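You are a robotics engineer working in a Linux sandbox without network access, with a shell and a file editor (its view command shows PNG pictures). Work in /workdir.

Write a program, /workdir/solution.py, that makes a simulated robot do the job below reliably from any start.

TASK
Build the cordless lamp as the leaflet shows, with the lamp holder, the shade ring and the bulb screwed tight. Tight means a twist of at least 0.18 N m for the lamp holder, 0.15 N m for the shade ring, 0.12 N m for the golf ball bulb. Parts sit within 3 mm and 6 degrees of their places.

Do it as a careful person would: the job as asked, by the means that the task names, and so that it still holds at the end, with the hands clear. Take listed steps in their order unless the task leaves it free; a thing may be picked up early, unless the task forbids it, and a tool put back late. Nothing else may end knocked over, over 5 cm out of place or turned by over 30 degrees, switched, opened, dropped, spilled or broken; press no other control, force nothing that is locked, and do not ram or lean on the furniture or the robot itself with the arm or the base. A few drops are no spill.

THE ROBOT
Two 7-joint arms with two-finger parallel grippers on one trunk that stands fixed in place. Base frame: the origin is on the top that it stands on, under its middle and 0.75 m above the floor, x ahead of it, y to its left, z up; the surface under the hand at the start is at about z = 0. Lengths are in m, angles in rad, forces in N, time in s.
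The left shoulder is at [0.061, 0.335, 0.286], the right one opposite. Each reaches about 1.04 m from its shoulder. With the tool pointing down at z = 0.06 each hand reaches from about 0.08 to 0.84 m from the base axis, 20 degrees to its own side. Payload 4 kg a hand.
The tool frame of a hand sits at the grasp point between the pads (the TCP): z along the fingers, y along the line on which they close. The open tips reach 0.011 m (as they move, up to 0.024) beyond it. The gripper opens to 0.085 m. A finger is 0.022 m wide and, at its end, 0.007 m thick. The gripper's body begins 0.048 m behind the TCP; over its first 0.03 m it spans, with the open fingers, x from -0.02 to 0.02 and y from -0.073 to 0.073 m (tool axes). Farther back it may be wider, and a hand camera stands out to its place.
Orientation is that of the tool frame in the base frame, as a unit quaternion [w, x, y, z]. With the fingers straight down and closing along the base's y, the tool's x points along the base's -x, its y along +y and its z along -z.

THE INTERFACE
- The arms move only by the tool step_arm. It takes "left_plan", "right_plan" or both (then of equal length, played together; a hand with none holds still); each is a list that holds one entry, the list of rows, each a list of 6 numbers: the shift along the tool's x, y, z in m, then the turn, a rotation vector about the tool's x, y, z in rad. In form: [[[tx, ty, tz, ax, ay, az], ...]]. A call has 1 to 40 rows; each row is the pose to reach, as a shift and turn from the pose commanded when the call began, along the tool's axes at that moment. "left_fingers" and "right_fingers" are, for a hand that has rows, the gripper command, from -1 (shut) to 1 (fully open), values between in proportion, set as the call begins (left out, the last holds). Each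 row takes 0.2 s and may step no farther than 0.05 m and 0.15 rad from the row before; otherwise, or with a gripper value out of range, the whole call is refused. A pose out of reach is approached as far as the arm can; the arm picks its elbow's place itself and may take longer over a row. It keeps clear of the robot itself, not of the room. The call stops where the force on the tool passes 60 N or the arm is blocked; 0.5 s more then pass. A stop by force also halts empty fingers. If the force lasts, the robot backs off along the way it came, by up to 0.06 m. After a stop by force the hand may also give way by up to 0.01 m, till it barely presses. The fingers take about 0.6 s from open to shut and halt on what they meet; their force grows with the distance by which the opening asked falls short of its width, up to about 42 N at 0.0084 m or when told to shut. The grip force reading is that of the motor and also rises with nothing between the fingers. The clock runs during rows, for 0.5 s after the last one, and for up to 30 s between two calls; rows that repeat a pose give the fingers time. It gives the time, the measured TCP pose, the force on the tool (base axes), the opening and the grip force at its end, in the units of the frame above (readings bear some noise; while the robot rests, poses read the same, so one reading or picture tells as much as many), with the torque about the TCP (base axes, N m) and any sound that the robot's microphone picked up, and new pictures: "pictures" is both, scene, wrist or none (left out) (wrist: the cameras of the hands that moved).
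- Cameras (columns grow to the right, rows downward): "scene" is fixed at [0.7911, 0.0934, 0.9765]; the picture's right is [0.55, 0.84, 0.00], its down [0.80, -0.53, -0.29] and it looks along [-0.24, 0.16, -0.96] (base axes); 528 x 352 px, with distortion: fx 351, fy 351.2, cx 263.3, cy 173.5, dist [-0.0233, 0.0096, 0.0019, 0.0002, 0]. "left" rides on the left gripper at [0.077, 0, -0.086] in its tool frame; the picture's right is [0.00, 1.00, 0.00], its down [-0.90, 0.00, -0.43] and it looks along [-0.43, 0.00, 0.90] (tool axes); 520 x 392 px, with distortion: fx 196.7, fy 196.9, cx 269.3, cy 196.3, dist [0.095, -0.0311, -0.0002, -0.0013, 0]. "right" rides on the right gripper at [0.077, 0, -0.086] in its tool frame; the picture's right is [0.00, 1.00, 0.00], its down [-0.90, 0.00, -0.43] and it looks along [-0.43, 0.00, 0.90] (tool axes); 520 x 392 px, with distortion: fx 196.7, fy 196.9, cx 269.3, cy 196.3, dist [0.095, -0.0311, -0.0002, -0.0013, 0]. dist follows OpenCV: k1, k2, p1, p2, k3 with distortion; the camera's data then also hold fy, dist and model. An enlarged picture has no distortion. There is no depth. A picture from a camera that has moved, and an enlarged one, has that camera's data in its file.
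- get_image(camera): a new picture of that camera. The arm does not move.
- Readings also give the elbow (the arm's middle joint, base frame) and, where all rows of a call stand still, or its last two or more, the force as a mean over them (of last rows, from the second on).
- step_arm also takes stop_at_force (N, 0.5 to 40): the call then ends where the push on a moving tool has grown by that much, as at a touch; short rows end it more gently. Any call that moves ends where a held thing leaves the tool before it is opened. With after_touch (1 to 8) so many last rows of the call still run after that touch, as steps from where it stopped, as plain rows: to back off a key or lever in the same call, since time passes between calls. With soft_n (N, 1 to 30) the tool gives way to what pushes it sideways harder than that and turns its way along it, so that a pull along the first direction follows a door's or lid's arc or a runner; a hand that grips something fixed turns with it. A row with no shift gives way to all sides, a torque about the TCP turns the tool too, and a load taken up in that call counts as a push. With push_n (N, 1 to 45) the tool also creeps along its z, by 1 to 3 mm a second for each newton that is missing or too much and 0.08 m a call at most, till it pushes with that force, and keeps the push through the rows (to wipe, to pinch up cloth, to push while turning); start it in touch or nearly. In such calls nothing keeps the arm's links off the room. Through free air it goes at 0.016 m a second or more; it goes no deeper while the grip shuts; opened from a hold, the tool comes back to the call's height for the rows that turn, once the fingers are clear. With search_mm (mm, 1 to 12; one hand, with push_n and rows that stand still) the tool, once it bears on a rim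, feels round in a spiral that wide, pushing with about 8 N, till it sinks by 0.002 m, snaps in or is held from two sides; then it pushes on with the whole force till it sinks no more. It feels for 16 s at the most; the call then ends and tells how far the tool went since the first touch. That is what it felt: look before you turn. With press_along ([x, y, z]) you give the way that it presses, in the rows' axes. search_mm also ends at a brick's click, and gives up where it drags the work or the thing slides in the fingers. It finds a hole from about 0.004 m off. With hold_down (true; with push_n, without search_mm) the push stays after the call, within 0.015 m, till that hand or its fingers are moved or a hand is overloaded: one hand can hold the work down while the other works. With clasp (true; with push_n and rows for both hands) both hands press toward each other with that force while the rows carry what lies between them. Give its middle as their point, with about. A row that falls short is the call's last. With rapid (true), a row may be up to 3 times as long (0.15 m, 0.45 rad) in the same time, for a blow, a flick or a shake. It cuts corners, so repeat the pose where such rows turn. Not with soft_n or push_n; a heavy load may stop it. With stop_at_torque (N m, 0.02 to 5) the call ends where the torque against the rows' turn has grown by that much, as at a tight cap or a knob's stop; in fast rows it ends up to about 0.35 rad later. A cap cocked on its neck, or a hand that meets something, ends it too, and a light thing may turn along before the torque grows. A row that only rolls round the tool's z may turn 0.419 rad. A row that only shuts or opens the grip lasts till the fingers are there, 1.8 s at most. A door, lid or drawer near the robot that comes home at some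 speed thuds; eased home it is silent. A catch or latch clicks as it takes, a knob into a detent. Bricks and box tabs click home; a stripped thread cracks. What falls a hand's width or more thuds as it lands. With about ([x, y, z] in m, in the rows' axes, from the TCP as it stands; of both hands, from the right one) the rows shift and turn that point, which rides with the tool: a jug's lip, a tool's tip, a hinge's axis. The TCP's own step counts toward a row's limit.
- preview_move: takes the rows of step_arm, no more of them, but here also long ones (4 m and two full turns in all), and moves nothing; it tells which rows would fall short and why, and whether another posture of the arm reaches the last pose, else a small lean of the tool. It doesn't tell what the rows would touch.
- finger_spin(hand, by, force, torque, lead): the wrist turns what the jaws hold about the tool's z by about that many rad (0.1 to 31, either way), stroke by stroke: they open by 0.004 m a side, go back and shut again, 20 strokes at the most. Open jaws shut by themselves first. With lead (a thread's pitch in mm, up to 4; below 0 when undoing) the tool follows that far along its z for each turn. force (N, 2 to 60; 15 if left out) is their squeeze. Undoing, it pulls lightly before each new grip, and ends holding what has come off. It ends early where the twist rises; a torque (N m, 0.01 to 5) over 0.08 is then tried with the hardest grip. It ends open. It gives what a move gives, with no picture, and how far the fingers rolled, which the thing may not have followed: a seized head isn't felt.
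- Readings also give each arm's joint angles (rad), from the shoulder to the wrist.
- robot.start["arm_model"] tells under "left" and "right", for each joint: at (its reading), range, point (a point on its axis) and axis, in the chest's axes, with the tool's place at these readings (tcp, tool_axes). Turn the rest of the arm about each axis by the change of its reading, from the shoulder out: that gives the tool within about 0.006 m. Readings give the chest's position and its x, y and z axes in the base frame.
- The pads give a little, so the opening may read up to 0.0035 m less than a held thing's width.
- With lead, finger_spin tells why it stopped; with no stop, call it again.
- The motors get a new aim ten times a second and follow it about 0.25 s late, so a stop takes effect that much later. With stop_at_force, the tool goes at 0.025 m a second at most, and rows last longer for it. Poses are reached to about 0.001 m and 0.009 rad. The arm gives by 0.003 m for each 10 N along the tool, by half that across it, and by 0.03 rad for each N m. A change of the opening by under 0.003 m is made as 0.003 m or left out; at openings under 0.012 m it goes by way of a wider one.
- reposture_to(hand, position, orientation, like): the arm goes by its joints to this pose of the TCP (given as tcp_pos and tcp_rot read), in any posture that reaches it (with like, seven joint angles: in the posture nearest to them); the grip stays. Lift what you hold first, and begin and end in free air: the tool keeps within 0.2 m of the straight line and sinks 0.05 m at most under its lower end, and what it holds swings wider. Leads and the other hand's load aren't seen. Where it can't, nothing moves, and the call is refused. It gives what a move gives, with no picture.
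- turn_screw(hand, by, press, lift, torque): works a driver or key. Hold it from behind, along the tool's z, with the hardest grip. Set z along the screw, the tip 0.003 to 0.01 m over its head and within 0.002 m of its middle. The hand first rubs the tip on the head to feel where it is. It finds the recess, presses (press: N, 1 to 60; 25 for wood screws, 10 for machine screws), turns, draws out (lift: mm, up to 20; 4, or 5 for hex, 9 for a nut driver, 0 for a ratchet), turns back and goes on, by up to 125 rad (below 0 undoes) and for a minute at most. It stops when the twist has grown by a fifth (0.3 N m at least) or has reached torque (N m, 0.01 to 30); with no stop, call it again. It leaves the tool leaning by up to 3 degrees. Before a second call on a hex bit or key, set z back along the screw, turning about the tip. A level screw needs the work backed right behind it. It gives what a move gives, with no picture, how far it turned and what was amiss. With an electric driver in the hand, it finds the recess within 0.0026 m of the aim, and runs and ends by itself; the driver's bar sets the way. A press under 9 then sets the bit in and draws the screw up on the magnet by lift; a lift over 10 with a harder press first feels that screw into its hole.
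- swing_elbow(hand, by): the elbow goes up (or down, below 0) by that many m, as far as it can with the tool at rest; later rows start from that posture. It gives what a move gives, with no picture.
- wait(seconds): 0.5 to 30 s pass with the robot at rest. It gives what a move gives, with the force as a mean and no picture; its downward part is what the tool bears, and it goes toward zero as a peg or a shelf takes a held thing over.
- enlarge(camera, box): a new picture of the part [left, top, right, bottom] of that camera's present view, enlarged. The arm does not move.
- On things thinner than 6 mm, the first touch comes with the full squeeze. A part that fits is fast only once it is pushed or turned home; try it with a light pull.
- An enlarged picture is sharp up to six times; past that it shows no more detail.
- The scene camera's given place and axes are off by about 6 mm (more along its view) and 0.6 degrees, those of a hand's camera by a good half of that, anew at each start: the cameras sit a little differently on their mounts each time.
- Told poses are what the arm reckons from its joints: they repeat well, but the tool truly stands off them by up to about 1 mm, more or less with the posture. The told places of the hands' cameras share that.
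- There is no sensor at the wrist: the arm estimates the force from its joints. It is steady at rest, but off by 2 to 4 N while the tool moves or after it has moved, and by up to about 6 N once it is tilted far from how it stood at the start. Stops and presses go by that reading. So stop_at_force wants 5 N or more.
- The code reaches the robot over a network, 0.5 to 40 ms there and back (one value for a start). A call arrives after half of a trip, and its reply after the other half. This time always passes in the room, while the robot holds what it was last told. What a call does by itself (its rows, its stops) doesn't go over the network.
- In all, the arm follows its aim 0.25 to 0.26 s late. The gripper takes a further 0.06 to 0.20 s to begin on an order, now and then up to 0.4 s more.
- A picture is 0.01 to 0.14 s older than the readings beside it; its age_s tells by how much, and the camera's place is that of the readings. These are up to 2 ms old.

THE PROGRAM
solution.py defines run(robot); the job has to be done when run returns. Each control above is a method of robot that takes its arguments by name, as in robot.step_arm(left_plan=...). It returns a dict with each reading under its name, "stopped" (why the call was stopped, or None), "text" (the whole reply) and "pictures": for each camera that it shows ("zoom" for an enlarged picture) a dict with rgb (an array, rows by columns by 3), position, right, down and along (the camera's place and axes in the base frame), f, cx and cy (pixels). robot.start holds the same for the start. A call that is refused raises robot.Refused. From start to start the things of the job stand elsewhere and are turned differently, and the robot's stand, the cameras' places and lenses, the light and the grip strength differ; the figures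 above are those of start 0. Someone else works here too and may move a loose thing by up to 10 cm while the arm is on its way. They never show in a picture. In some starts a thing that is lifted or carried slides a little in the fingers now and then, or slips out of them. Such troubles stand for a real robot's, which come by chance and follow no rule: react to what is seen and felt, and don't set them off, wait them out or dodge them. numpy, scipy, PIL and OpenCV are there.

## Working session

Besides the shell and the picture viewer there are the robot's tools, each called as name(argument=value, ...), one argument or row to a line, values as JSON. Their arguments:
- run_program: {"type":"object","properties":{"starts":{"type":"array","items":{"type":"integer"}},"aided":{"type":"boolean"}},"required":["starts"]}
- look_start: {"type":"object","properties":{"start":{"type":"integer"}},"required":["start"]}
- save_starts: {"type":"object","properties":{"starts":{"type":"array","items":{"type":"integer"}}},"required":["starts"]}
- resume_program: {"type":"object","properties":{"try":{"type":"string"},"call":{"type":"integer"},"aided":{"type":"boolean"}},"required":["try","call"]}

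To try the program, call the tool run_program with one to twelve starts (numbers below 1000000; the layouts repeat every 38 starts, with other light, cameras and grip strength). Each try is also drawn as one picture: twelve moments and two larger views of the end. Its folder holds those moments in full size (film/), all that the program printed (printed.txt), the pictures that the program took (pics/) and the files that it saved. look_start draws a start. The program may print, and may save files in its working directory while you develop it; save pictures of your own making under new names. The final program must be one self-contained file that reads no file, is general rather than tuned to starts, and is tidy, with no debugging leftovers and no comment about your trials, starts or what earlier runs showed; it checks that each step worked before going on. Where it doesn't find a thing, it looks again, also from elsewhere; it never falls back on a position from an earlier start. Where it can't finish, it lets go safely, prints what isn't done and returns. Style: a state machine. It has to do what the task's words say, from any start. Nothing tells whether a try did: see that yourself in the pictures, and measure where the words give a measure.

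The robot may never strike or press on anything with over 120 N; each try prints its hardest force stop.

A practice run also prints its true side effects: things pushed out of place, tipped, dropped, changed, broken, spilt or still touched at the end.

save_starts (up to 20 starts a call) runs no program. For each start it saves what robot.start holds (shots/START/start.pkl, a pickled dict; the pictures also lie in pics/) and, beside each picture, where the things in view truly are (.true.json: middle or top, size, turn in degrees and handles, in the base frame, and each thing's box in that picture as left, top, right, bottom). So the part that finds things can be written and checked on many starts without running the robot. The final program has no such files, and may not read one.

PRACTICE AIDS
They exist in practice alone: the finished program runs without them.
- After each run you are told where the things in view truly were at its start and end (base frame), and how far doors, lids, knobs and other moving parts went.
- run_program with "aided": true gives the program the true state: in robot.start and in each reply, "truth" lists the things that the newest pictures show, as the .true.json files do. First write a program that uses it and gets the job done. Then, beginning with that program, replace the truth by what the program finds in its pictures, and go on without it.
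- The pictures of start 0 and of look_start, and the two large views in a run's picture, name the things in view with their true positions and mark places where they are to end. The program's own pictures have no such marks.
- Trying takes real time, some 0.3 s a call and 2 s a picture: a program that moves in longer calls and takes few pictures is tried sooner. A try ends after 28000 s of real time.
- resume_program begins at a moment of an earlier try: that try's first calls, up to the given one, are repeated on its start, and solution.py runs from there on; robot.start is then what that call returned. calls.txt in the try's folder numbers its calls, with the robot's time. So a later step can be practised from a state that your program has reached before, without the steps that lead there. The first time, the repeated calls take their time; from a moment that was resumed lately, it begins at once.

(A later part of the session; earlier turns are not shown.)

```bash
cd /workdir && cat src/p4.py
```

```text
# ----------------------------------------------------------------- the job

@dataclass(frozen=True)
class Step:
    """One picture of the leaflet. The heights are those of the part's lower end."""
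    kind: Kind
    seat: float                     # where it belongs
    meets: float = 0.228            # where it first meets the lamp
    thread: float = 0.0             # how far it is screwed down
    pitch: float = 0.0
    twist: float = 0.0              # N m that count as tight
    reserve: float = 0.0            # N m more, to hold against the twist of later parts
    tilt: float = math.radians(50)  # of the hand; leaning, it passes the rod
    squeeze: float = 0.01           # how much narrower than the part the fingers are told to shut

    @property
    def lands(self):
        return self.seat + self.thread


STEPS = (
    Step(COLLAR, 0.020), Step(LARGE_BALL, 0.038), Step(SPACER, 0.090), Step(MEDIUM_BALL, 0.102),
    Step(SPACER, 0.145), Step(SMALL_BALL, 0.157), Step(SLEEVE, 0.191),
    Step(HOLDER, 0.215, thread=0.006, pitch=0.0015, twist=0.18, reserve=0.16, tilt=0.0),
    Step(SHADE, 0.217, 0.240, tilt=0.0),
    Step(RING, 0.2527, 0.273, thread=0.006, pitch=0.002, twist=0.15, tilt=0.0),
    Step(BULB, 0.257, 0.273, thread=0.007, pitch=0.0028, twist=0.12, tilt=0.0, squeeze=0.006))
STROKE = 3.2        # rad that the wrist turns a part with one grip
NIP = 0.25          # and near its seat
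TWIST_DOUBT = 0.05  # N m that the mean of three readings of the twist may be off
DRAG = 0.08         # rad that the shade turns along when ring and bulb are tightened
MEETING = np.array([0.59, 0.05, 0.46])  # where the hands meet when the left one does the work


class State(Enum):
    PARK = auto()
    FIND_LAMP = auto()
    CALIBRATE = auto()
    SURVEY = auto()
    FIND = auto()
    GRASP = auto()
    SET_DOWN = auto()
    REGRIP = auto()
    ALIGN = auto()
    LOWER = auto()
    SCREW = auto()
    CHECK = auto()
    RECOVER = auto()
    FINISH = auto()
    GIVE_UP = auto()
    END = auto()


class Job:
    """The state machine. Each state is the method of its name, and returns the next state."""
    MOST_VISITS = 9  # to one state during one step

    def __init__(self, robot):
        self.robot = robot
        self.arms = [Arm(robot, side) for side in ("left", "right")]
        self.terrain = Terrain()
        self.axis = None      # the foot of the lamp's axis
        self.dot = None       # the touch dot, from the axis
        self.done = 0         # steps that are finished
        self.loose = []       # things on the table
        self.target = None    # the part to take next
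        self.held = None      # the part in the hand, in the tool frame
        self.taken = None     # and how it sat there at first
        self.doubted = []     # places where a close look belied the first
        self.turned = 0.0     # rad that the part has been screwed on
        self.toppled = False  # whether parts may have fallen over
        self.searching = False
        self.visits = Counter()

    def run(self):
        state = State.PARK
        while state is not State.END:
            self.visits[self.done, state] += 1
            if self.visits[self.done, state] > self.MOST_VISITS:
                state = State.GIVE_UP
            try:
                state = getattr(self, state.name.lower())()
            except self.robot.Refused as refusal:
                print("Refused:", refusal)
                state = State.END if state in (State.GIVE_UP, State.FINISH) else State.RECOVER

    # What is known

    @property
    def step(self):
        return STEPS[self.done]

    def on_lamp(self, kind, height):
        """A part on the lamp's axis. Its x points away from the touch dot, as a spoke does in the leaflet."""
        heading = 0.0 if self.dot is None else bearing(-self.dot) + DRAG
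        return Thing(kind, spun(heading).shifted(level(self.axis, height)))

    def lamp(self):
        """The lamp as far as it is built."""
        if self.axis is None:
            return []
        dot = [] if self.dot is None else [posed(TOUCH_DOT, level(self.axis + self.dot, 0.023))]
        return [self.on_lamp(BASE, 0.0), self.on_lamp(ROD, BASE.height), *dot,
                *(self.on_lamp(step.kind, step.seat) for step in STEPS[:self.done])]

    def planner(self, *more, arm=None, but=None):
        """A planner that minds what is known and some more things, but one."""
        arm = arm or self.arm
        tubes = [(*each.chain.shoulder[:2], -1.0, 0.07, 0.36) for each in self.arms]
        if self.axis is not None:
            tubes += [(*each.pose.p[:2], -1.0, 0.12, 1.0) for each in self.arms if each is not arm]
        tubes += [tube for thing in [*self.lamp(), *self.loose, *more] if thing is not but for tube in columns(thing)]
        return Planner(arm.chain, self.terrain, tubes)

    def likeliest(self, things):
        """The thing among these that is most likely the next part."""
        def belief(thing):
            return thing.score * 0.9 ** sum(span(thing.middle, place) < 0.01 for place in self.doubted)

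        return max((thing for thing in things if thing.kind is self.step.kind and belief(thing) > 0.55),
                   key=belief, default=None)

    def carried(self):
        """The held part in the base frame."""
        return Thing(self.held.kind, self.arm.pose @ self.held.pose)

    def present_grip(self):
        return Grip(self.held.pose.inverse, self.arm.gauge)

    def holding(self):
        return self.held is not None and self.arm.gripping()

    def placement(self, planner, grip):
        step = self.step
        return planner.placement(self.on_lamp(step.kind, step.lands), grip, step.meets + 0.015 - step.lands)

    def plan_grasp(self, thing, to_fit=True):
        """A grasp with which the part can be fitted, or one that will do to move it."""
        planner = self.planner(thing) if abs(thing.axis[2]) > 0.7 else self.planner(but=thing)
        downward = angle_between(thing.axis, UP) * np.array([1, -1])
        if not to_fit:
            return planner.grasp(thing, downward, lambda grip: 0.0)
        if thing.kind is BULB:
            return planner.grasp(thing, downward, lambda grip: 0.0 if grip.passable else -np.inf)
        return planner.grasp(thing, [self.step.tilt], lambda grip: self.placement(planner, grip).merit)

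    # Moving

    def travel(self, goal, arm=None, beside=()):
        """Goes to a pose through free air. True if it got there."""
        arm = arm or self.arm
        if goal is None:
            return False
        planner, shape = self.planner(*beside, arm=arm), hand_shape(round(max(arm.width, 0.0), 3))
        if self.held is not None and arm is self.arm:
            shape = np.vstack([shape, load_shape(self.held)])
        for _ in range(2):
            if arm.pose.near(goal):
                break
            way = (planner.route(arm.pose, arm.q, goal, shape, 0.025)
                   or planner.route(arm.pose, arm.q, goal, shape, 0.006))
            if way is None:
                return False
            arm.aim = arm.pose
            if not arm.follow(way, settle=1) and arm.stopped:
                return False
            arm.straighten()
        return arm.pose.near(goal)

    def take(self, thing, width):
        """Closes the fingers on a thing. True if it is there."""
        if self.arm.close_on(width, self.step.squeeze):
            self.held = self.taken = Thing(thing.kind, self.arm.pose.inverse @ thing.pose)
        return self.arm.gripping()

    def let_go(self):
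        """Opens the fingers a little and draws the hand straight up."""
        self.arm.grip(self.arm.gauge + (0.02 if self.step.kind is SHADE else 0.008), 3)
        self.held = None
        self.arm.follow([self.arm.aim.shifted(UP * 0.04)], 0.012)

    def rest(self, arm):
        """Folds an arm over its own foot."""
        heading = math.copysign(0.3, arm.chain.shoulder[1])
        place = level(arm.chain.shoulder, 0.45) + 0.2 * turn(UP * heading)[:, 0]
        return self.travel(Pose(place, tool_axes(heading)), arm)

    # Looking

    def view_from_above(self, spot):
        slants = (0.0, 0.15, -0.15, 0.3, -0.3, 0.45, -0.45, 0.6)
        goal = self.planner().viewpoint(self.arm.mount, level(spot, 0.0), 0.48, slants)
        return self.travel(goal) and self.arm.grip(FULL_OPEN, 1)

    def scan(self, spot, half, aside=0.0):
        """Looks at the table round a spot, and notes what stands there now."""
        if not self.view_from_above(spot + aside):
            return
        view = self.arm.look(level(spot, 0.01), half)
        outside = [thing for thing in self.loose if not view.holds(view.project(thing.cloud()), -3).all()]
        known = self.lamp() + outside
        parts = recognise(view, list(dict.fromkeys(step.kind for step in STEPS[self.done:])), known, self.toppled)
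        self.terrain.paint(view, known + parts, sharp=True)
        self.terrain.paint(self.arm.look(), known + parts, sharp=False)
        others = clutter(view, known + parts)
        half_hidden = [thing for thing in self.loose if thing.score and any(overlap(thing, other) for other in others)]
        self.loose = apart([self.grounded(part, view) for part in parts] + outside + half_hidden + others)

    def grounded(self, thing, view):
        """Moves a thing along the line of sight till it rests on the table or the tray."""
        ray = thing.middle - view.frame.p
        drop = self.terrain.height(thing.middle) - thing.cloud()[:, 2].min()
        return Thing(thing.kind, thing.pose.shifted(ray * drop / ray[2]), thing.score)

    def measure(self, thing, reach, rise=0.0002, lean=0.002):
        """A close look at a thing that should be within reach of its expected place."""
        view = self.arm.look(thing.middle, max(thing.kind.radius, thing.kind.height / 2, 0.014) + reach + 0.008)
        return best_fit([thing], view, reach, rise, lean), view

    def centre_on(self, part):
        """Takes the lamp's axis from a look at a part on it. True if the part is there."""
        seen, _ = self.measure(part, 0.012)
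        if seen.score > 0.45:
            self.axis = level(seen.middle, 0.0)
        return seen.score > 0.45

    def find_dot(self):
        """Looks down past the stem for the touch dot, first on the side where it was."""
        for angle in (0.0, 2.1, -2.1):
            base = self.on_lamp(BASE, 0.0)
            if self.view_from_above((base.pose @ spun(angle)).to_base(np.array([-0.09, 0.0, 0.0]))):
                brightness, dot = darkest_dot(self.arm.look(base.middle, BASE.radius + 0.01), base)
                if brightness < 0.85:
                    self.dot = dot
                    return

    def lamp_top(self):
        """The part of the lamp that the next part is fitted over."""
        for step in STEPS[:self.done]:
            if step.kind is HOLDER:
                return self.on_lamp(HOLDER_TOP, step.seat + HOLDER.height - HOLDER_TOP.height)
        return self.on_lamp(ROD_TIP, BASE.height + ROD.height - ROD_TIP.height)

    def sight(self, heading, tilt):
        """Measures where the lamp's axis is, looking past the held part; if it isn't there, far round."""
        axes, ray = tool_axes(heading, tilt), tool_axes(heading, 0.6 * tilt)[:, 2]
        shape = np.vstack([hand_shape(self.arm.gauge), load_shape(self.held)])
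        lowest = ((shape[:, :3] - self.arm.mount.p) @ axes[2] - shape[:, 3]).min()
        height = max(thing.cloud()[:, 2].max() for thing in self.lamp()) + 0.02 - lowest
        believed = self.axis
        for wide in (False, True, False):
            top = self.lamp_top()
            camera = top.middle + ray * (height - top.middle[2]) / ray[2]
            if not self.travel(Pose(camera - axes @ self.arm.mount.p, axes)):
                break
            broadest = max(self.lamp(), key=lambda thing: thing.kind.radius)
            seen, _ = self.measure(broadest, 0.11) if wide else self.measure(top, 0.012)
            if seen.score > 0.42:
                self.axis = level(seen.middle, 0.0)
                if not wide:
                    return True
        self.axis = believed
        return False

    def inspect(self):
        """Measures how the part sits in the fingers. False if it isn't there."""
        if not self.holding():
            return False
        arm, kind = self.arm, self.held.kind
        view = arm.look(self.carried().middle, max(kind.radius, kind.height / 2) + 0.012)
        pads = Pose(UP * (tip_reach(arm.gauge) - 0.009), np.eye(3))
        guesses = [Thing(kind, arm.pose @ pads @ Pose(np.zeros(3), turn([0.0, angle, 0.0]))
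                         @ pads.inverse @ self.held.pose) for angle in (0.0, -0.15, 0.15, -0.35, 0.35)]
        seen = best_fit(guesses, view, 0.008, 0.0012, 0.03, 0.12)
        if kind is SHADE:
            seen = spoked(seen, view)
        if seen.score > 0.35:
            # One picture tells little of depth, but a part that slides in the fingers goes straight down.
            ray = unit(seen.middle - view.frame.p)
            off = (arm.pose.to_base(self.taken.middle) - seen.middle)[:2] @ ray[:2] / (ray[:2] @ ray[:2] + 0.15)
            pose = seen.pose.shifted(ray * np.clip(off, -0.003, 0.003))
            self.held = Thing(kind, arm.pose.inverse @ pose, seen.score)
        return True

    # The states

    def park(self):
        if not all(self.rest(arm) for arm in self.arms):
            return State.PARK
        return State.FIND_LAMP

    def find_lamp(self):
        """The lamp stands between the trays; the nearer arm does the work."""
        picture = self.robot.get_image(camera="scene")["pictures"]["scene"]
        scene = View(picture, camera_frame(picture))
        green = np.argwhere(widen(scene.green, -3))[:, ::-1]
        middle = scene.on_level(green if len(green) else scene.size / 2, 0.0).mean(0)
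        for shift in [np.zeros(3)] + [0.3 * way for way in around(6, math.pi / 2)]:
            arm = min(self.arms, key=lambda arm: span(arm.chain.shoulder, middle + shift))
            if arm is not self.arm and not self.rest(self.arm):
                continue
            self.arm = arm
            if self.view_from_above(middle + shift):
                view = arm.look()
                for base in recognise(view, [BASE]):
                    base, close = self.measure(self.grounded(base, view), 0.02, rise=0.01)
                    if base.score > 0.6:
                        self.axis = level(self.grounded(base, close).middle, 0.0)
                        return State.CALIBRATE
        return State.FIND_LAMP

    def calibrate(self):
        """Finds how the hand's camera sits by looking at the lamp from several sides."""
        arm, sightings, dots = self.arm, [], []
        base, tip = self.on_lamp(BASE, 0.0), self.lamp_top()
        outward = bearing(self.axis - arm.chain.shoulder) + 0.3 * math.sin(self.visits[0, State.CALIBRATE] - 1)
        arm.mount_error = spun(0.0)
        for heading, tilt, aside in ((1.9, 0.0, 0.0), (1.3, 0.87, 0.0), (0.0, 0.0, 0.09),
                                     (0.0, 0.0, -0.09), (-1.3, 0.87, 0.0), (-1.9, 0.0, 0.0)):
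            axes = tool_axes(outward + heading, tilt)
            if not self.travel(Pose(tip.middle + UP * 0.08 + axes @ [0.0, aside, -0.011], axes)):
                continue
            seen, view = self.measure(tip, 0.02)
            if seen.score > 0.45:
                sightings.append((view.frame, seen.at(ROD_TIP.height), tip.at(ROD_TIP.height)[2]))
            if tilt == 0:
                seen, view = self.measure(base, 0.02, rise=0.01)
                if seen.score > 0.6:
                    sightings.append((view.frame, seen.at(0.014), 0.014))
                    dots.append(darkest_dot(view, seen))
        found = mount_error(sightings)
        if found is None:
            return State.FIND_LAMP
        arm.mount_error, self.axis = found
        self.dot = min(dots, key=lambda dot: dot[0])[1] if dots else None
        self.scan(self.axis, 0.19)
        return State.SURVEY

    def survey(self):
        """Looks over the table, piece by piece."""
        while (spot := self.terrain.next_pending(self.searching)) is not None:
            self.scan(spot, 0.19)
            if self.searching and self.likeliest(self.loose):
                break
        return State.FIND

    def find(self):
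        """Looks afresh for the next part where it was last seen, each time from another side."""
        known = self.likeliest(self.loose)
        if known is None:
            if self.visits[self.done, State.SURVEY] > 2:
                return State.GIVE_UP
            self.terrain.pending = self.terrain.within(self.axis, 0.55)
            self.searching = self.toppled = True
            return State.SURVEY
        earlier = self.visits[self.done, State.FIND] - 1
        self.scan(known.middle, 0.15, 0.05 * min(earlier, 1) * turn(UP * 2.4 * earlier)[:, 0])
        self.target = self.likeliest(thing for thing in self.loose if span(thing.middle, known.middle) < 0.05)
        return State.GRASP if self.target else State.FIND

    def grasp(self):
        """Hovers over the part, measures it once more, and takes it."""
        arm, target, kind = self.arm, self.target, self.target.kind
        plan, onward = self.plan_grasp(target), State.ALIGN
        if not plan:
            plan, onward = self.plan_grasp(target, to_fit=False), State.SET_DOWN
        if not plan or not self.travel(plan.pose.shifted(UP * Planner.HOVER)):
            return State.FIND
        arm.grip(plan.opening, 2)
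        upright = target.axis[2] > 0.98 and kind not in BALLS
        seen, _ = self.measure(posed(kind, target.middle) if upright else target, 0.01, 0.0004,
                               0.003 if upright else 0.1)
        if seen.score < 0.45 or span(seen.middle, target.middle) > 0.007:
            self.doubted.append(target.middle)
            self.toppled = True
            return State.FIND
        correction = swing(target.axis, seen.axis)
        pose = Pose(seen.middle + correction @ (plan.pose.p - target.middle), correction @ plan.pose.R)
        arm.aim = arm.pose
        if not (arm.follow([pose.shifted(UP * Planner.HOVER)]) and arm.feel_to(pose.shifted(UP * 0.01), 0.005)
                and arm.feel_to(pose, 0.0025)):
            arm.follow([pose.shifted(UP * Planner.HOVER)], 0.012)
            return State.FIND
        if kind.two_way and seen.axis @ arm.pose.R[:, 2] > 0:
            seen = posed(kind, seen.middle, -seen.axis)
        if not self.take(seen, plan.width):
            self.let_go()
            return State.FIND
        self.loose = [thing for thing in self.loose if thing is not target]
        arm.follow([arm.aim.shifted(UP * 0.035)], 0.007, settle=1)
        return onward if self.inspect() else State.RECOVER

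    def put_down(self, suits):
        """Puts the held part on a free spot of the table where it suits."""
        kind, planner = self.held.kind, self.planner()
        axes = [UP] * (kind is not BULB) + around(8, math.pi / 2) * (kind is not SHADE)
        for spot, axis in sorted(product(planner.free_spots(kind, self.arm.pose.p)[:20:2], axes),
                                 key=lambda choice: choice[1][2] < 0.5):
            thing = resting(kind, spot, axis)
            plan = planner.placement(thing, self.present_grip(), planner.HOVER)
            if plan and suits(thing) and self.travel(plan.pose.shifted(UP * 0.02)):
                self.arm.feel_to(plan.pose.shifted(UP * -0.002), 0.0015)
                self.let_go()
                thing.score = 1.0
                self.loose.append(thing)
                return True
            if not self.holding():
                break
        return False

    def set_down(self):
        """Moves a part that can't be fitted from this grip to where it can be taken anew."""
        for least in (1.0, -np.inf):
            if self.put_down(lambda thing: self.plan_grasp(thing).merit > least):
                return State.FIND
            if not self.holding():
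                return State.RECOVER
        return State.GIVE_UP

    def regrip(self):
        """The other hand holds the bulb by its cap while this one moves round to the globe's top."""
        arm, grip = self.arm, self.present_grip().pose
        helper, side = self.arms[arm is self.arms[0]], np.sign(arm.chain.shoulder[1])
        meeting = posed(BULB, MEETING * [1, side, 1], [0.25, side, 0.0]).pose @ spun(-0.5 * side)
        crossed = meeting @ spun(-side * math.pi / 2)
        waiting = crossed.shifted(-0.15 * crossed.R[:, 2])
        there = self.travel(meeting @ spun(-bearing(grip.R[:, 2])) @ grip)
        arm.straighten(0.03)
        if there and self.travel(waiting, helper) and helper.grip(0.045, 2) and self.inspect():
            bulb = self.carried()
            cap = Pose(bulb.at(0.011 - tip_reach(CAP_WIDTH)), swing(crossed.R[:, 2], bulb.axis) @ crossed.R)
            top = Pose(bulb.at(next(grips(BULB, 0.0)).pose.p[2]), swing(arm.pose.R[:, 2], -bulb.axis) @ arm.pose.R)
            clear = cap.shifted(-0.03 * bulb.axis)
            if helper.follow([clear], 0.02) and helper.feel_to(cap, 0.004) and helper.close_on(CAP_WIDTH, 0.006):
                arm.grip(BULB.width + 0.016, 3)
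                arm.follow([top], settle=2)
                self.take(bulb, BULB.width)
            helper.grip(0.045, 3)
            helper.follow([clear, waiting], 0.015)
        self.rest(helper)
        return State.ALIGN if self.inspect() else State.RECOVER

    def align(self):
        """Brings the part over the lamp, with its axis on the lamp's."""
        arm, step, grip = self.arm, self.step, self.present_grip()
        if step.kind is BULB and (abs(grip.tilt) > 0.35 or not grip.passable):
            return State.REGRIP if grip.passable else State.SET_DOWN
        plan = self.placement(self.planner(), grip)
        if not plan:
            return State.SET_DOWN
        if not (self.sight(bearing(plan.pose.R[:, 0]), max(grip.tilt, 0.0))
                and self.travel(self.coaxial(plan.pose, step.meets + 0.015))):
            return State.ALIGN if self.holding() else State.RECOVER
        for _ in range(3):
            if not self.inspect():
                return State.RECOVER
            goal = self.coaxial(arm.pose, step.meets + 0.008)
            settled = span(goal.p, arm.pose.p) < 0.002 and angle_between(self.carried().axis, UP) < 0.04
            arm.aim = arm.pose
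            arm.follow([goal], 0.005, settle=1)
            if settled:
                break
        return State.LOWER

    def coaxial(self, pose, height):
        """The tool pose next to this one that holds the part upright at a height on the lamp's axis."""
        axes = swing(pose.R @ self.held.axis, UP) @ pose.R
        if self.held.kind is SHADE:
            spokes_off = bearing(self.on_lamp(SHADE, height).pose.R[:, 0]) - bearing(axes @ self.held.pose.R[:, 0])
            axes = turn(UP * np.clip(wrap(3 * spokes_off) / 3, -0.15, 0.15)) @ axes
        return Pose(level(self.axis, height) - axes @ self.held.pose.p, axes)

    def lower(self):
        """Threads the part on and takes it down till it rests."""
        arm, step = self.arm, self.step
        start = arm.aim

        def at(height, aside=0.0):
            return start.shifted(aside + UP * (height - step.meets - 0.008))

        def height():
            return self.carried().pose.p[2]

        entered = max(step.meets - 0.008, step.lands + 0.002)
        for aside in [np.zeros(3)] + [0.0015 * way for way in around(6, math.pi / 2)]:
            arm.follow([at(step.meets + 0.004, aside)], 0.004)
            if arm.feel_to(at(entered, aside), 0.0015) or not self.holding():
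                break
            arm.follow([at(step.meets + 0.004, aside)], 0.004)
        else:
            return State.ALIGN
        for _ in range(4):
            if not self.holding() or height() < step.lands + 0.006:
                break
            arm.feel_to(at(step.lands + 0.004, aside / 2), 0.005)
        if not self.holding():
            return State.RECOVER
        arm.feel_to(at(step.lands - 0.003, aside / 2), 0.001)
        if height() > step.lands + (0.012 if step.tilt else 0.004):
            arm.follow([at(step.meets + 0.015)], 0.01)
            return State.ALIGN
        self.let_go()
        self.turned = 0.0
        return State.SCREW if step.thread else State.CHECK

    def screw(self):
        """Turns the part on in long strokes, and near its seat in short ones till it is tight."""
        arm, step, kind = self.arm, self.step, self.step.kind
        full, tight = 2 * math.pi * step.thread / step.pitch, step.twist + TWIST_DOUBT
        grip = spun(bearing(self.axis - arm.chain.shoulder) + STROKE / 2) @ next(grips(kind, 0.0)).pose

        def height(turned):
            return step.lands - step.thread * min(turned / full, 1.0)

        part = self.on_lamp(kind, height(self.turned))
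        if not self.travel(grip.shifted(part.pose.p + UP * 0.05), beside=[part]):
            return State.SCREW
        arm.grip(kind.width + 0.012, 2)
        if not self.centre_on(part):
            return State.CHECK
        pose = grip.shifted(level(self.axis, height(self.turned)))
        arm.aim = arm.pose
        going = arm.follow([pose.shifted(UP * 0.05)]) and arm.feel_to(pose, 0.004)
        wrist, twist, readings = 0.0, 0.0, []
        while going and twist < tight + step.reserve and len(readings) < 8:
            angle = float(np.clip(full - NIP - self.turned, NIP, STROKE))
            if wrist + angle > STROKE + NIP:
                arm.roll(-wrist, 0.4)
                wrist = 0.0
            if not arm.close_on(kind.width, step.squeeze):
                break
            sink = height(self.turned) - height(self.turned + angle)
            reading = self.stroke(angle, sink, 0.001 * min(len(readings), 4))
            wrist, self.turned = wrist + angle, self.turned + angle
            if self.turned > full - NIP / 2:
                readings.append(reading)
            if len(readings) >= 3:
                twist = max(twist, np.mean(readings[-3:]))
        self.let_go()
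        self.centre_on(self.on_lamp(kind, step.seat))
        return State.CHECK if twist >= tight else State.SCREW

    def stroke(self, angle, sink, push):
        """One turn of the wrist. Gives the twist at its end: what falls away as the fingers open.

        The push keeps the base from turning on the table.
        """
        arm = self.arm
        arm.roll(angle, 0.4 if angle > 2 * NIP else 0.1, sink + push)
        loaded = arm.moment[2]
        arm.grip(arm.gauge + 0.008, 3)
        twist = loaded - arm.moment[2]
        if push:
            arm.follow([arm.aim.shifted(UP * push)])
        return twist

    def check(self):
        """Looks whether the part is at its place: seen at a slant, a wrong height shows as a shift."""
        step = self.step
        part = self.on_lamp(step.kind, step.seat)
        for slants in ((0.6, 0.45), (-0.45, -0.3), (0.3, 0.15)):
            distance = max(0.26, 0.4 - step.seat)
            if self.travel(self.planner(part).viewpoint(self.arm.mount, part.middle, distance, slants), beside=[part]):
                seen, _ = self.measure(part, 0.008)
                if seen.score > 0.35 and span(seen.middle, self.axis) < 0.0035:
                    self.done += 1
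                    self.doubted, self.toppled, self.turned = [], False, 0.0
                    if step.kind is HOLDER:
                        self.find_dot()
                    return State.FIND if self.done < len(STEPS) else State.FINISH
        self.toppled = True
        return State.FIND

    def recover(self):
        """After a part has left the fingers: it is either on the lamp or somewhere on the table."""
        if self.axis is None:
            return State.PARK
        if self.holding():
            return State.ALIGN
        lost_at = self.carried().middle if self.held else self.arm.pose.p
        self.let_go()
        self.toppled = True
        if span(lost_at, self.axis) < 0.02:
            return State.SCREW if self.step.thread else State.CHECK
        self.scan(lost_at, 0.19)
        return State.FIND

    def finish(self):
        self.rest(self.arm)
        print("The lamp is built.")
        return State.END

    def give_up(self):
        print("Not done:", ", ".join(step.kind.name for step in STEPS[self.done:]))
        if self.holding() and not self.put_down(lambda thing: True):
            self.arm.feel_to(self.arm.pose.shifted(UP * -self.carried().cloud()[:, 2].min()), 0.005)
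            self.let_go()
        self.rest(self.arm)
        return State.END


def run(robot):
    Job(robot).run()
```

```bash
cd /workdir && cat lg.sh; ls -d */023* 2>/dev/null | head -3; cat src/p0.py src/p1.py
```

```text
#!/bin/sh
# lg.sh run from to
awk "/$2/,/$3/" /workdir/runs/$1/log.txt | sed 's/ q \[[^]]*\]//; s/  */ /g; s/ r *[0-9]* c/ c/; s/step_ //; s/(left hand): //; s/(right hand): //; s/stopped in row/STOP/' | cut -c1-${4:-150}
runs/023_start11
runs/023_start20
runs/023_start22
import math
from collections import Counter
from dataclasses import dataclass
from enum import Enum, auto
from functools import cached_property, lru_cache
from itertools import product

import cv2
import numpy as np
from scipy.optimize import least_squares
from scipy.spatial.transform import Rotation

UP = np.array([0.0, 0.0, 1.0])
FULL_OPEN = 0.085


# ---------------------------------------------------------------- geometry

def turn(vector):
    """Rotation matrix of a rotation vector."""
    return cv2.Rodrigues(np.asarray(vector, float))[0]


def rotvec(matrix):
    return Rotation.from_matrix(matrix).as_rotvec()


def unit(vector):
    vector = np.asarray(vector, float)
    return vector / np.maximum(np.linalg.norm(vector, axis=-1, keepdims=True), 1e-12)


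def angle_between(a, b):
    return math.acos(np.clip(unit(a) @ unit(b), -1.0, 1.0))


def swing(a, b):
    """The smallest rotation that takes direction a to direction b."""
    normal = np.cross(a, b)
    if np.linalg.norm(normal) < 1e-9:
        normal = np.cross(a, [0.6, 0.8, 0.0])
    return turn(unit(normal) * angle_between(a, b))


def bearing(vector):
    return math.atan2(vector[1], vector[0])


def wrap(angle):
    return (angle + math.pi) % (2 * math.pi) - math.pi


def tool_axes(heading, tilt=0.0):
    """Fingers down, then leaned by tilt toward heading, with the camera on that side."""
    return turn(UP * heading) @ turn([0.0, -tilt, 0.0]) @ np.diag([1.0, -1.0, -1.0])


@dataclass(frozen=True)
class Pose:
    """A frame in the base frame: origin p and axes R."""
    p: np.ndarray
    R: np.ndarray

    def __matmul__(self, inner):
        return Pose(self.to_base(inner.p), self.R @ inner.R)

    @property
    def inverse(self):
        return Pose(-self.p @ self.R, self.R.T)

    def shifted(self, by):
        return Pose(self.p + by, self.R)

    def to_base(self, points):
        return points @ self.R.T + self.p

    def to_local(self, points):
        return (points - self.p) @ self.R

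    def near(self, other):
        return np.linalg.norm(self.p - other.p) < 0.005 and np.linalg.norm(rotvec(self.R.T @ other.R)) < 0.05

    def toward(self, other, share):
        return Pose(self.p + share * (other.p - self.p),
                    self.R @ turn(share * rotvec(self.R.T @ other.R)))


def spun(angle):
    """A turn about z, as a frame."""
    return Pose(np.zeros(3), turn(UP * angle))


def level(point, height):
    """The point at this height over another."""
    return np.array([point[0], point[1], height])


def span(a, b):
    """Distance of two points as seen from above."""
    return math.hypot(a[0] - b[0], a[1] - b[1])


# -------------------------------------------------------------------- arms

class Chain:
    """Kinematics of one arm, for many postures at once."""

    def __init__(self, start, side):
        model = start["arm_model"][side]
        chest = Pose(np.array(start["chest position"]), np.array(start["chest axes"]).T)
        self.zero = np.array(model["at"])
        self.limits = np.array(model["range"])
        self.limits[3, 0] = 0.25  # a nearly straight elbow leaves no reach to spare
        self.points = chest.to_base(np.array(model["point"]))
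        self.axes = unit(np.array(model["axis"]) @ chest.R.T)
        self.skew = np.cross(np.eye(3), self.axes[:, None, :])
        self.tool = Pose(chest.to_base(np.array(model["tcp"])), chest.R @ np.array(model["tool_axes"]).T)
        self.shoulder, elbow, wrist = self.points[[1, 3, 5]]
        self.upper = np.linalg.norm(elbow - self.shoulder)
        self.fore = np.linalg.norm(wrist - elbow)
        self.hand = np.linalg.norm(self.tool.p - wrist)
        bent = self.forward(np.array([[0.0, 1.0, 0.0, 1.0, 0.0, 1.0, 0.0]]))
        self.zero_heading = bearing(bent[0][0] - self.shoulder)

    def forward(self, q):
        """Tool positions, tool axes, joint points and joint axes."""
        change = (q - self.zero)[:, :, None, None]
        turns = np.eye(3) + np.sin(change) * self.skew + (1 - np.cos(change)) * (self.skew @ self.skew)
        R, t = np.tile(np.eye(3), (len(q), 1, 1)), np.zeros((len(q), 3))
        points, axes = [], []
        for i, (point, axis) in enumerate(zip(self.points, self.axes)):
            points.append(R @ point + t)
            axes.append(R @ axis)
            R = R @ turns[:, i]
            t = points[-1] - R @ point
        return R @ self.tool.p + t, R @ self.tool.R, np.stack(points, 1), np.stack(axes, 1)

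    def refine(self, q, p, R, steps, pull):
        """Damped Newton steps toward tool poses; spare freedom eases the twisting joints."""
        for _ in range(steps):
            at, axes_at, points, axes = self.forward(q)
            error = np.hstack([p - at, 0.3 * rotvec(R @ axes_at.transpose(0, 2, 1))])
            J = np.concatenate([np.cross(axes, at[:, None] - points), 0.3 * axes], 2).transpose(0, 2, 1)
            inverse = J.transpose(0, 2, 1) @ np.linalg.inv(J @ J.transpose(0, 2, 1) + 1e-5 * np.eye(6))
            ease = -pull * q * [0, 0, 1.0, 0, 0.1, 0, 0]
            step = (inverse @ (error[..., None] - J @ ease[..., None]))[..., 0] + ease
            q = q + step * np.minimum(1.0, 0.4 / np.maximum(abs(step).max(1, keepdims=True), 1e-9))
        at, axes_at = self.forward(q)[:2]
        miss = np.linalg.norm(p - at, axis=1) + 0.3 * np.linalg.norm(rotvec(R @ axes_at.transpose(0, 2, 1)), axis=1)
        return q, miss

    def margin(self, q):
        """Distance from the nearest joint limit."""
        return np.minimum(q - self.limits[:, 0], self.limits[:, 1] - q).min(-1)

    def solve(self, poses):
        """Elbow-up postures for tool poses, and their margins (negative: out of reach)."""
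        p, R = np.array([pose.p for pose in poses]), np.array([pose.R for pose in poses])
        wrist = p - self.hand * R[:, :, 2] - self.shoulder
        reach = np.linalg.norm(wrist, axis=1)
        heading = np.arctan2(wrist[:, 1], wrist[:, 0])
        outward = np.stack([np.cos(heading), np.sin(heading), 0 * heading], 1)
        cosine = (reach ** 2 - self.upper ** 2 - self.fore ** 2) / (2 * self.upper * self.fore)
        q = np.zeros((len(p), 7))
        q[:, 0] = wrap(heading - self.zero_heading) * self.axes[0, 2]
        q[:, 3] = np.arccos(np.clip(cosine, -0.9, 0.99))
        q[:, 1] = np.arccos(wrist[:, 2] / reach) - np.arctan2(
            self.fore * np.sin(q[:, 3]), self.upper + self.fore * np.cos(q[:, 3]))
        q[:, 5] = math.pi - np.arctan2((R[:, :, 2] * outward).sum(1), -R[:, 2, 2]) - q[:, 1] - q[:, 3]
        _, straight, _, axes = self.forward(q)
        rolled = straight.transpose(0, 2, 1) @ R
        q[:, 6] = np.arctan2(rolled[:, 1, 0] - rolled[:, 0, 1], rolled[:, 0, 0] + rolled[:, 1, 1]) \
            * np.sign((axes[:, 6] * straight[:, :, 2]).sum(1))
        q, _ = self.refine(q, p, R, 14, 0.4)
        flipped = (q[:, 5] < 0) & (abs(q[:, 4]) > 1.0)
        q[flipped, 4:] = q[flipped, 4:] * [1, -1, 1] + [math.pi, 0.0, math.pi]
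        q, miss = self.refine(q, p, R, 3, 0.0)
        q = wrap(q)
        return q, np.where(miss < 0.001, self.margin(q), -1.0)


class Arm:
    """One arm: keeps the last readings and the commanded pose, and turns poses into rows."""

    def __init__(self, robot, side):
        self.robot, self.side = robot, side
        self.chain = Chain(robot.start, side)
        self.read(robot.start)
        self.aim = self.pose
        picture = robot.start["pictures"][side]
        self.lens = View(picture, camera_frame(picture))
        self.mount = self.pose.inverse @ self.lens.frame
        self.mount_error = spun(0.0)
        self.gauge = 0.0  # the width of what the fingers last closed on

    def read(self, reply):
        side = self.side
        w, x, y, z = reply[side + "_tcp_rot"]
        self.pose = Pose(np.array(reply[side + "_tcp_pos"]), Rotation.from_quat([x, y, z, w]).as_matrix())
        self.q = np.array(reply[side + "_joint angles"])
        self.width = reply[side + "_grip_width"]
        self.squeeze = reply[side + "_grasp_force"]
        self.force = np.array(reply[side + "_contact_force"])
        self.moment = np.array(reply[side + "_moment"])
        self.text = reply["text"]
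        self.stopped = reply["stopped"]

    def step(self, poses, width=None, **options):
        """One call through the given poses, a row each. True if it ran to its end."""
        rows = [[*map(float, self.aim.to_local(pose.p)), *map(float, rotvec(self.aim.R.T @ pose.R))]
                for pose in poses]
        return self.send(rows, poses[-1], width, **options)

    def send(self, rows, end, width=None, **options):
        options[self.side + "_plan"] = [rows]
        if width is not None:
            options[self.side + "_fingers"] = float(np.clip(2 * width / FULL_OPEN - 1, -1, 1))
        self.read(self.robot.step_arm(pictures="none", **options))
        done = not self.stopped and "out of reach" not in self.text
        self.aim = end if done else self.pose
        return done

    def follow(self, poses, stride=0.045, settle=0, **options):
        """Goes through the poses on straight legs. True if it got there."""
        rows, last = [], self.aim
        for pose in poses:
            count = max(np.linalg.norm(pose.p - last.p) / stride,
                        np.linalg.norm(rotvec(last.R.T @ pose.R)) / 0.14)
            count = max(1, math.ceil(count - 1e-6))
            rows += [last.toward(pose, (i + 1) / count) for i in range(count)]
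            last = pose
        rows += [last] * settle
        while rows:
            count = 1
            while count < min(len(rows), 40) and np.linalg.norm(rotvec(self.aim.R.T @ rows[count].R)) < 2.8:
                count += 1
            if not self.step(rows[:count], **options):
                return False
            rows = rows[count:]
        return True

    def grip(self, width, rows=3):
        return self.step([self.aim] * rows, width)

    def close_on(self, width, squeeze):
        """Grips something so wide by asking for an opening that is less by squeeze. True if it is there."""
        self.gauge = width
        self.grip(max(width - squeeze, 0.0), 4)
        return self.gripping()

    def gripping(self):
        return max(self.gauge - 0.0042, 0.0003) < self.width < self.gauge + 0.004

    def feel_to(self, goal, stride):
        """Goes to a pose, so far each row, unless it touches something. True if it got there."""
        return self.follow([goal], stride, stop_at_force=7)

    def straighten(self, slack=0.1):
        """Brings the elbow back up if it has drifted aside by more than slack."""
        q, margin = self.chain.solve([self.pose])
        elbows = self.chain.forward(np.vstack([q, self.q]))[2][:, 3]
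        if margin[0] > 0 and np.linalg.norm(elbows[0] - elbows[1]) > slack:
            self.read(self.robot.swing_elbow(hand=self.side, by=0.3))
            self.aim = self.pose

    def roll(self, angle, stride, advance=0.0):
        """Turns the tool about its z while it advances along it. True if it ran to its end."""
        count = math.ceil(abs(angle) / stride)
        rows = [[0.0, 0.0, float(advance * share), 0.0, 0.0, float(angle * share)]
                for share in np.arange(1, count + 1) / count]
        return self.send(rows, self.aim @ Pose(UP * advance, turn(UP * angle)))

    def look(self, point=None, half=0.0):
        """A picture of the hand's camera; with a point, enlarged to show so much round it."""
        if point is None:
            picture = self.robot.get_image(camera=self.side)["pictures"][self.side]
        else:
            lens = self.lens
            point = lens.frame.to_base((self.pose @ self.mount @ self.mount_error).to_local(point))
            extent = np.clip(half / lens.pixel_size(point) / lens.size[1], 1 / 12, 0.49) * lens.size
            middle = np.clip(lens.project(point), extent, lens.size - extent)
            box = np.r_[middle - extent, middle + extent].round().astype(int).tolist()
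            picture = self.robot.enlarge(camera=self.side, box=box)["pictures"]["zoom"]
        told = camera_frame(picture)
        self.pose = told @ self.mount.inverse
        return View(picture, told @ self.mount_error)
```

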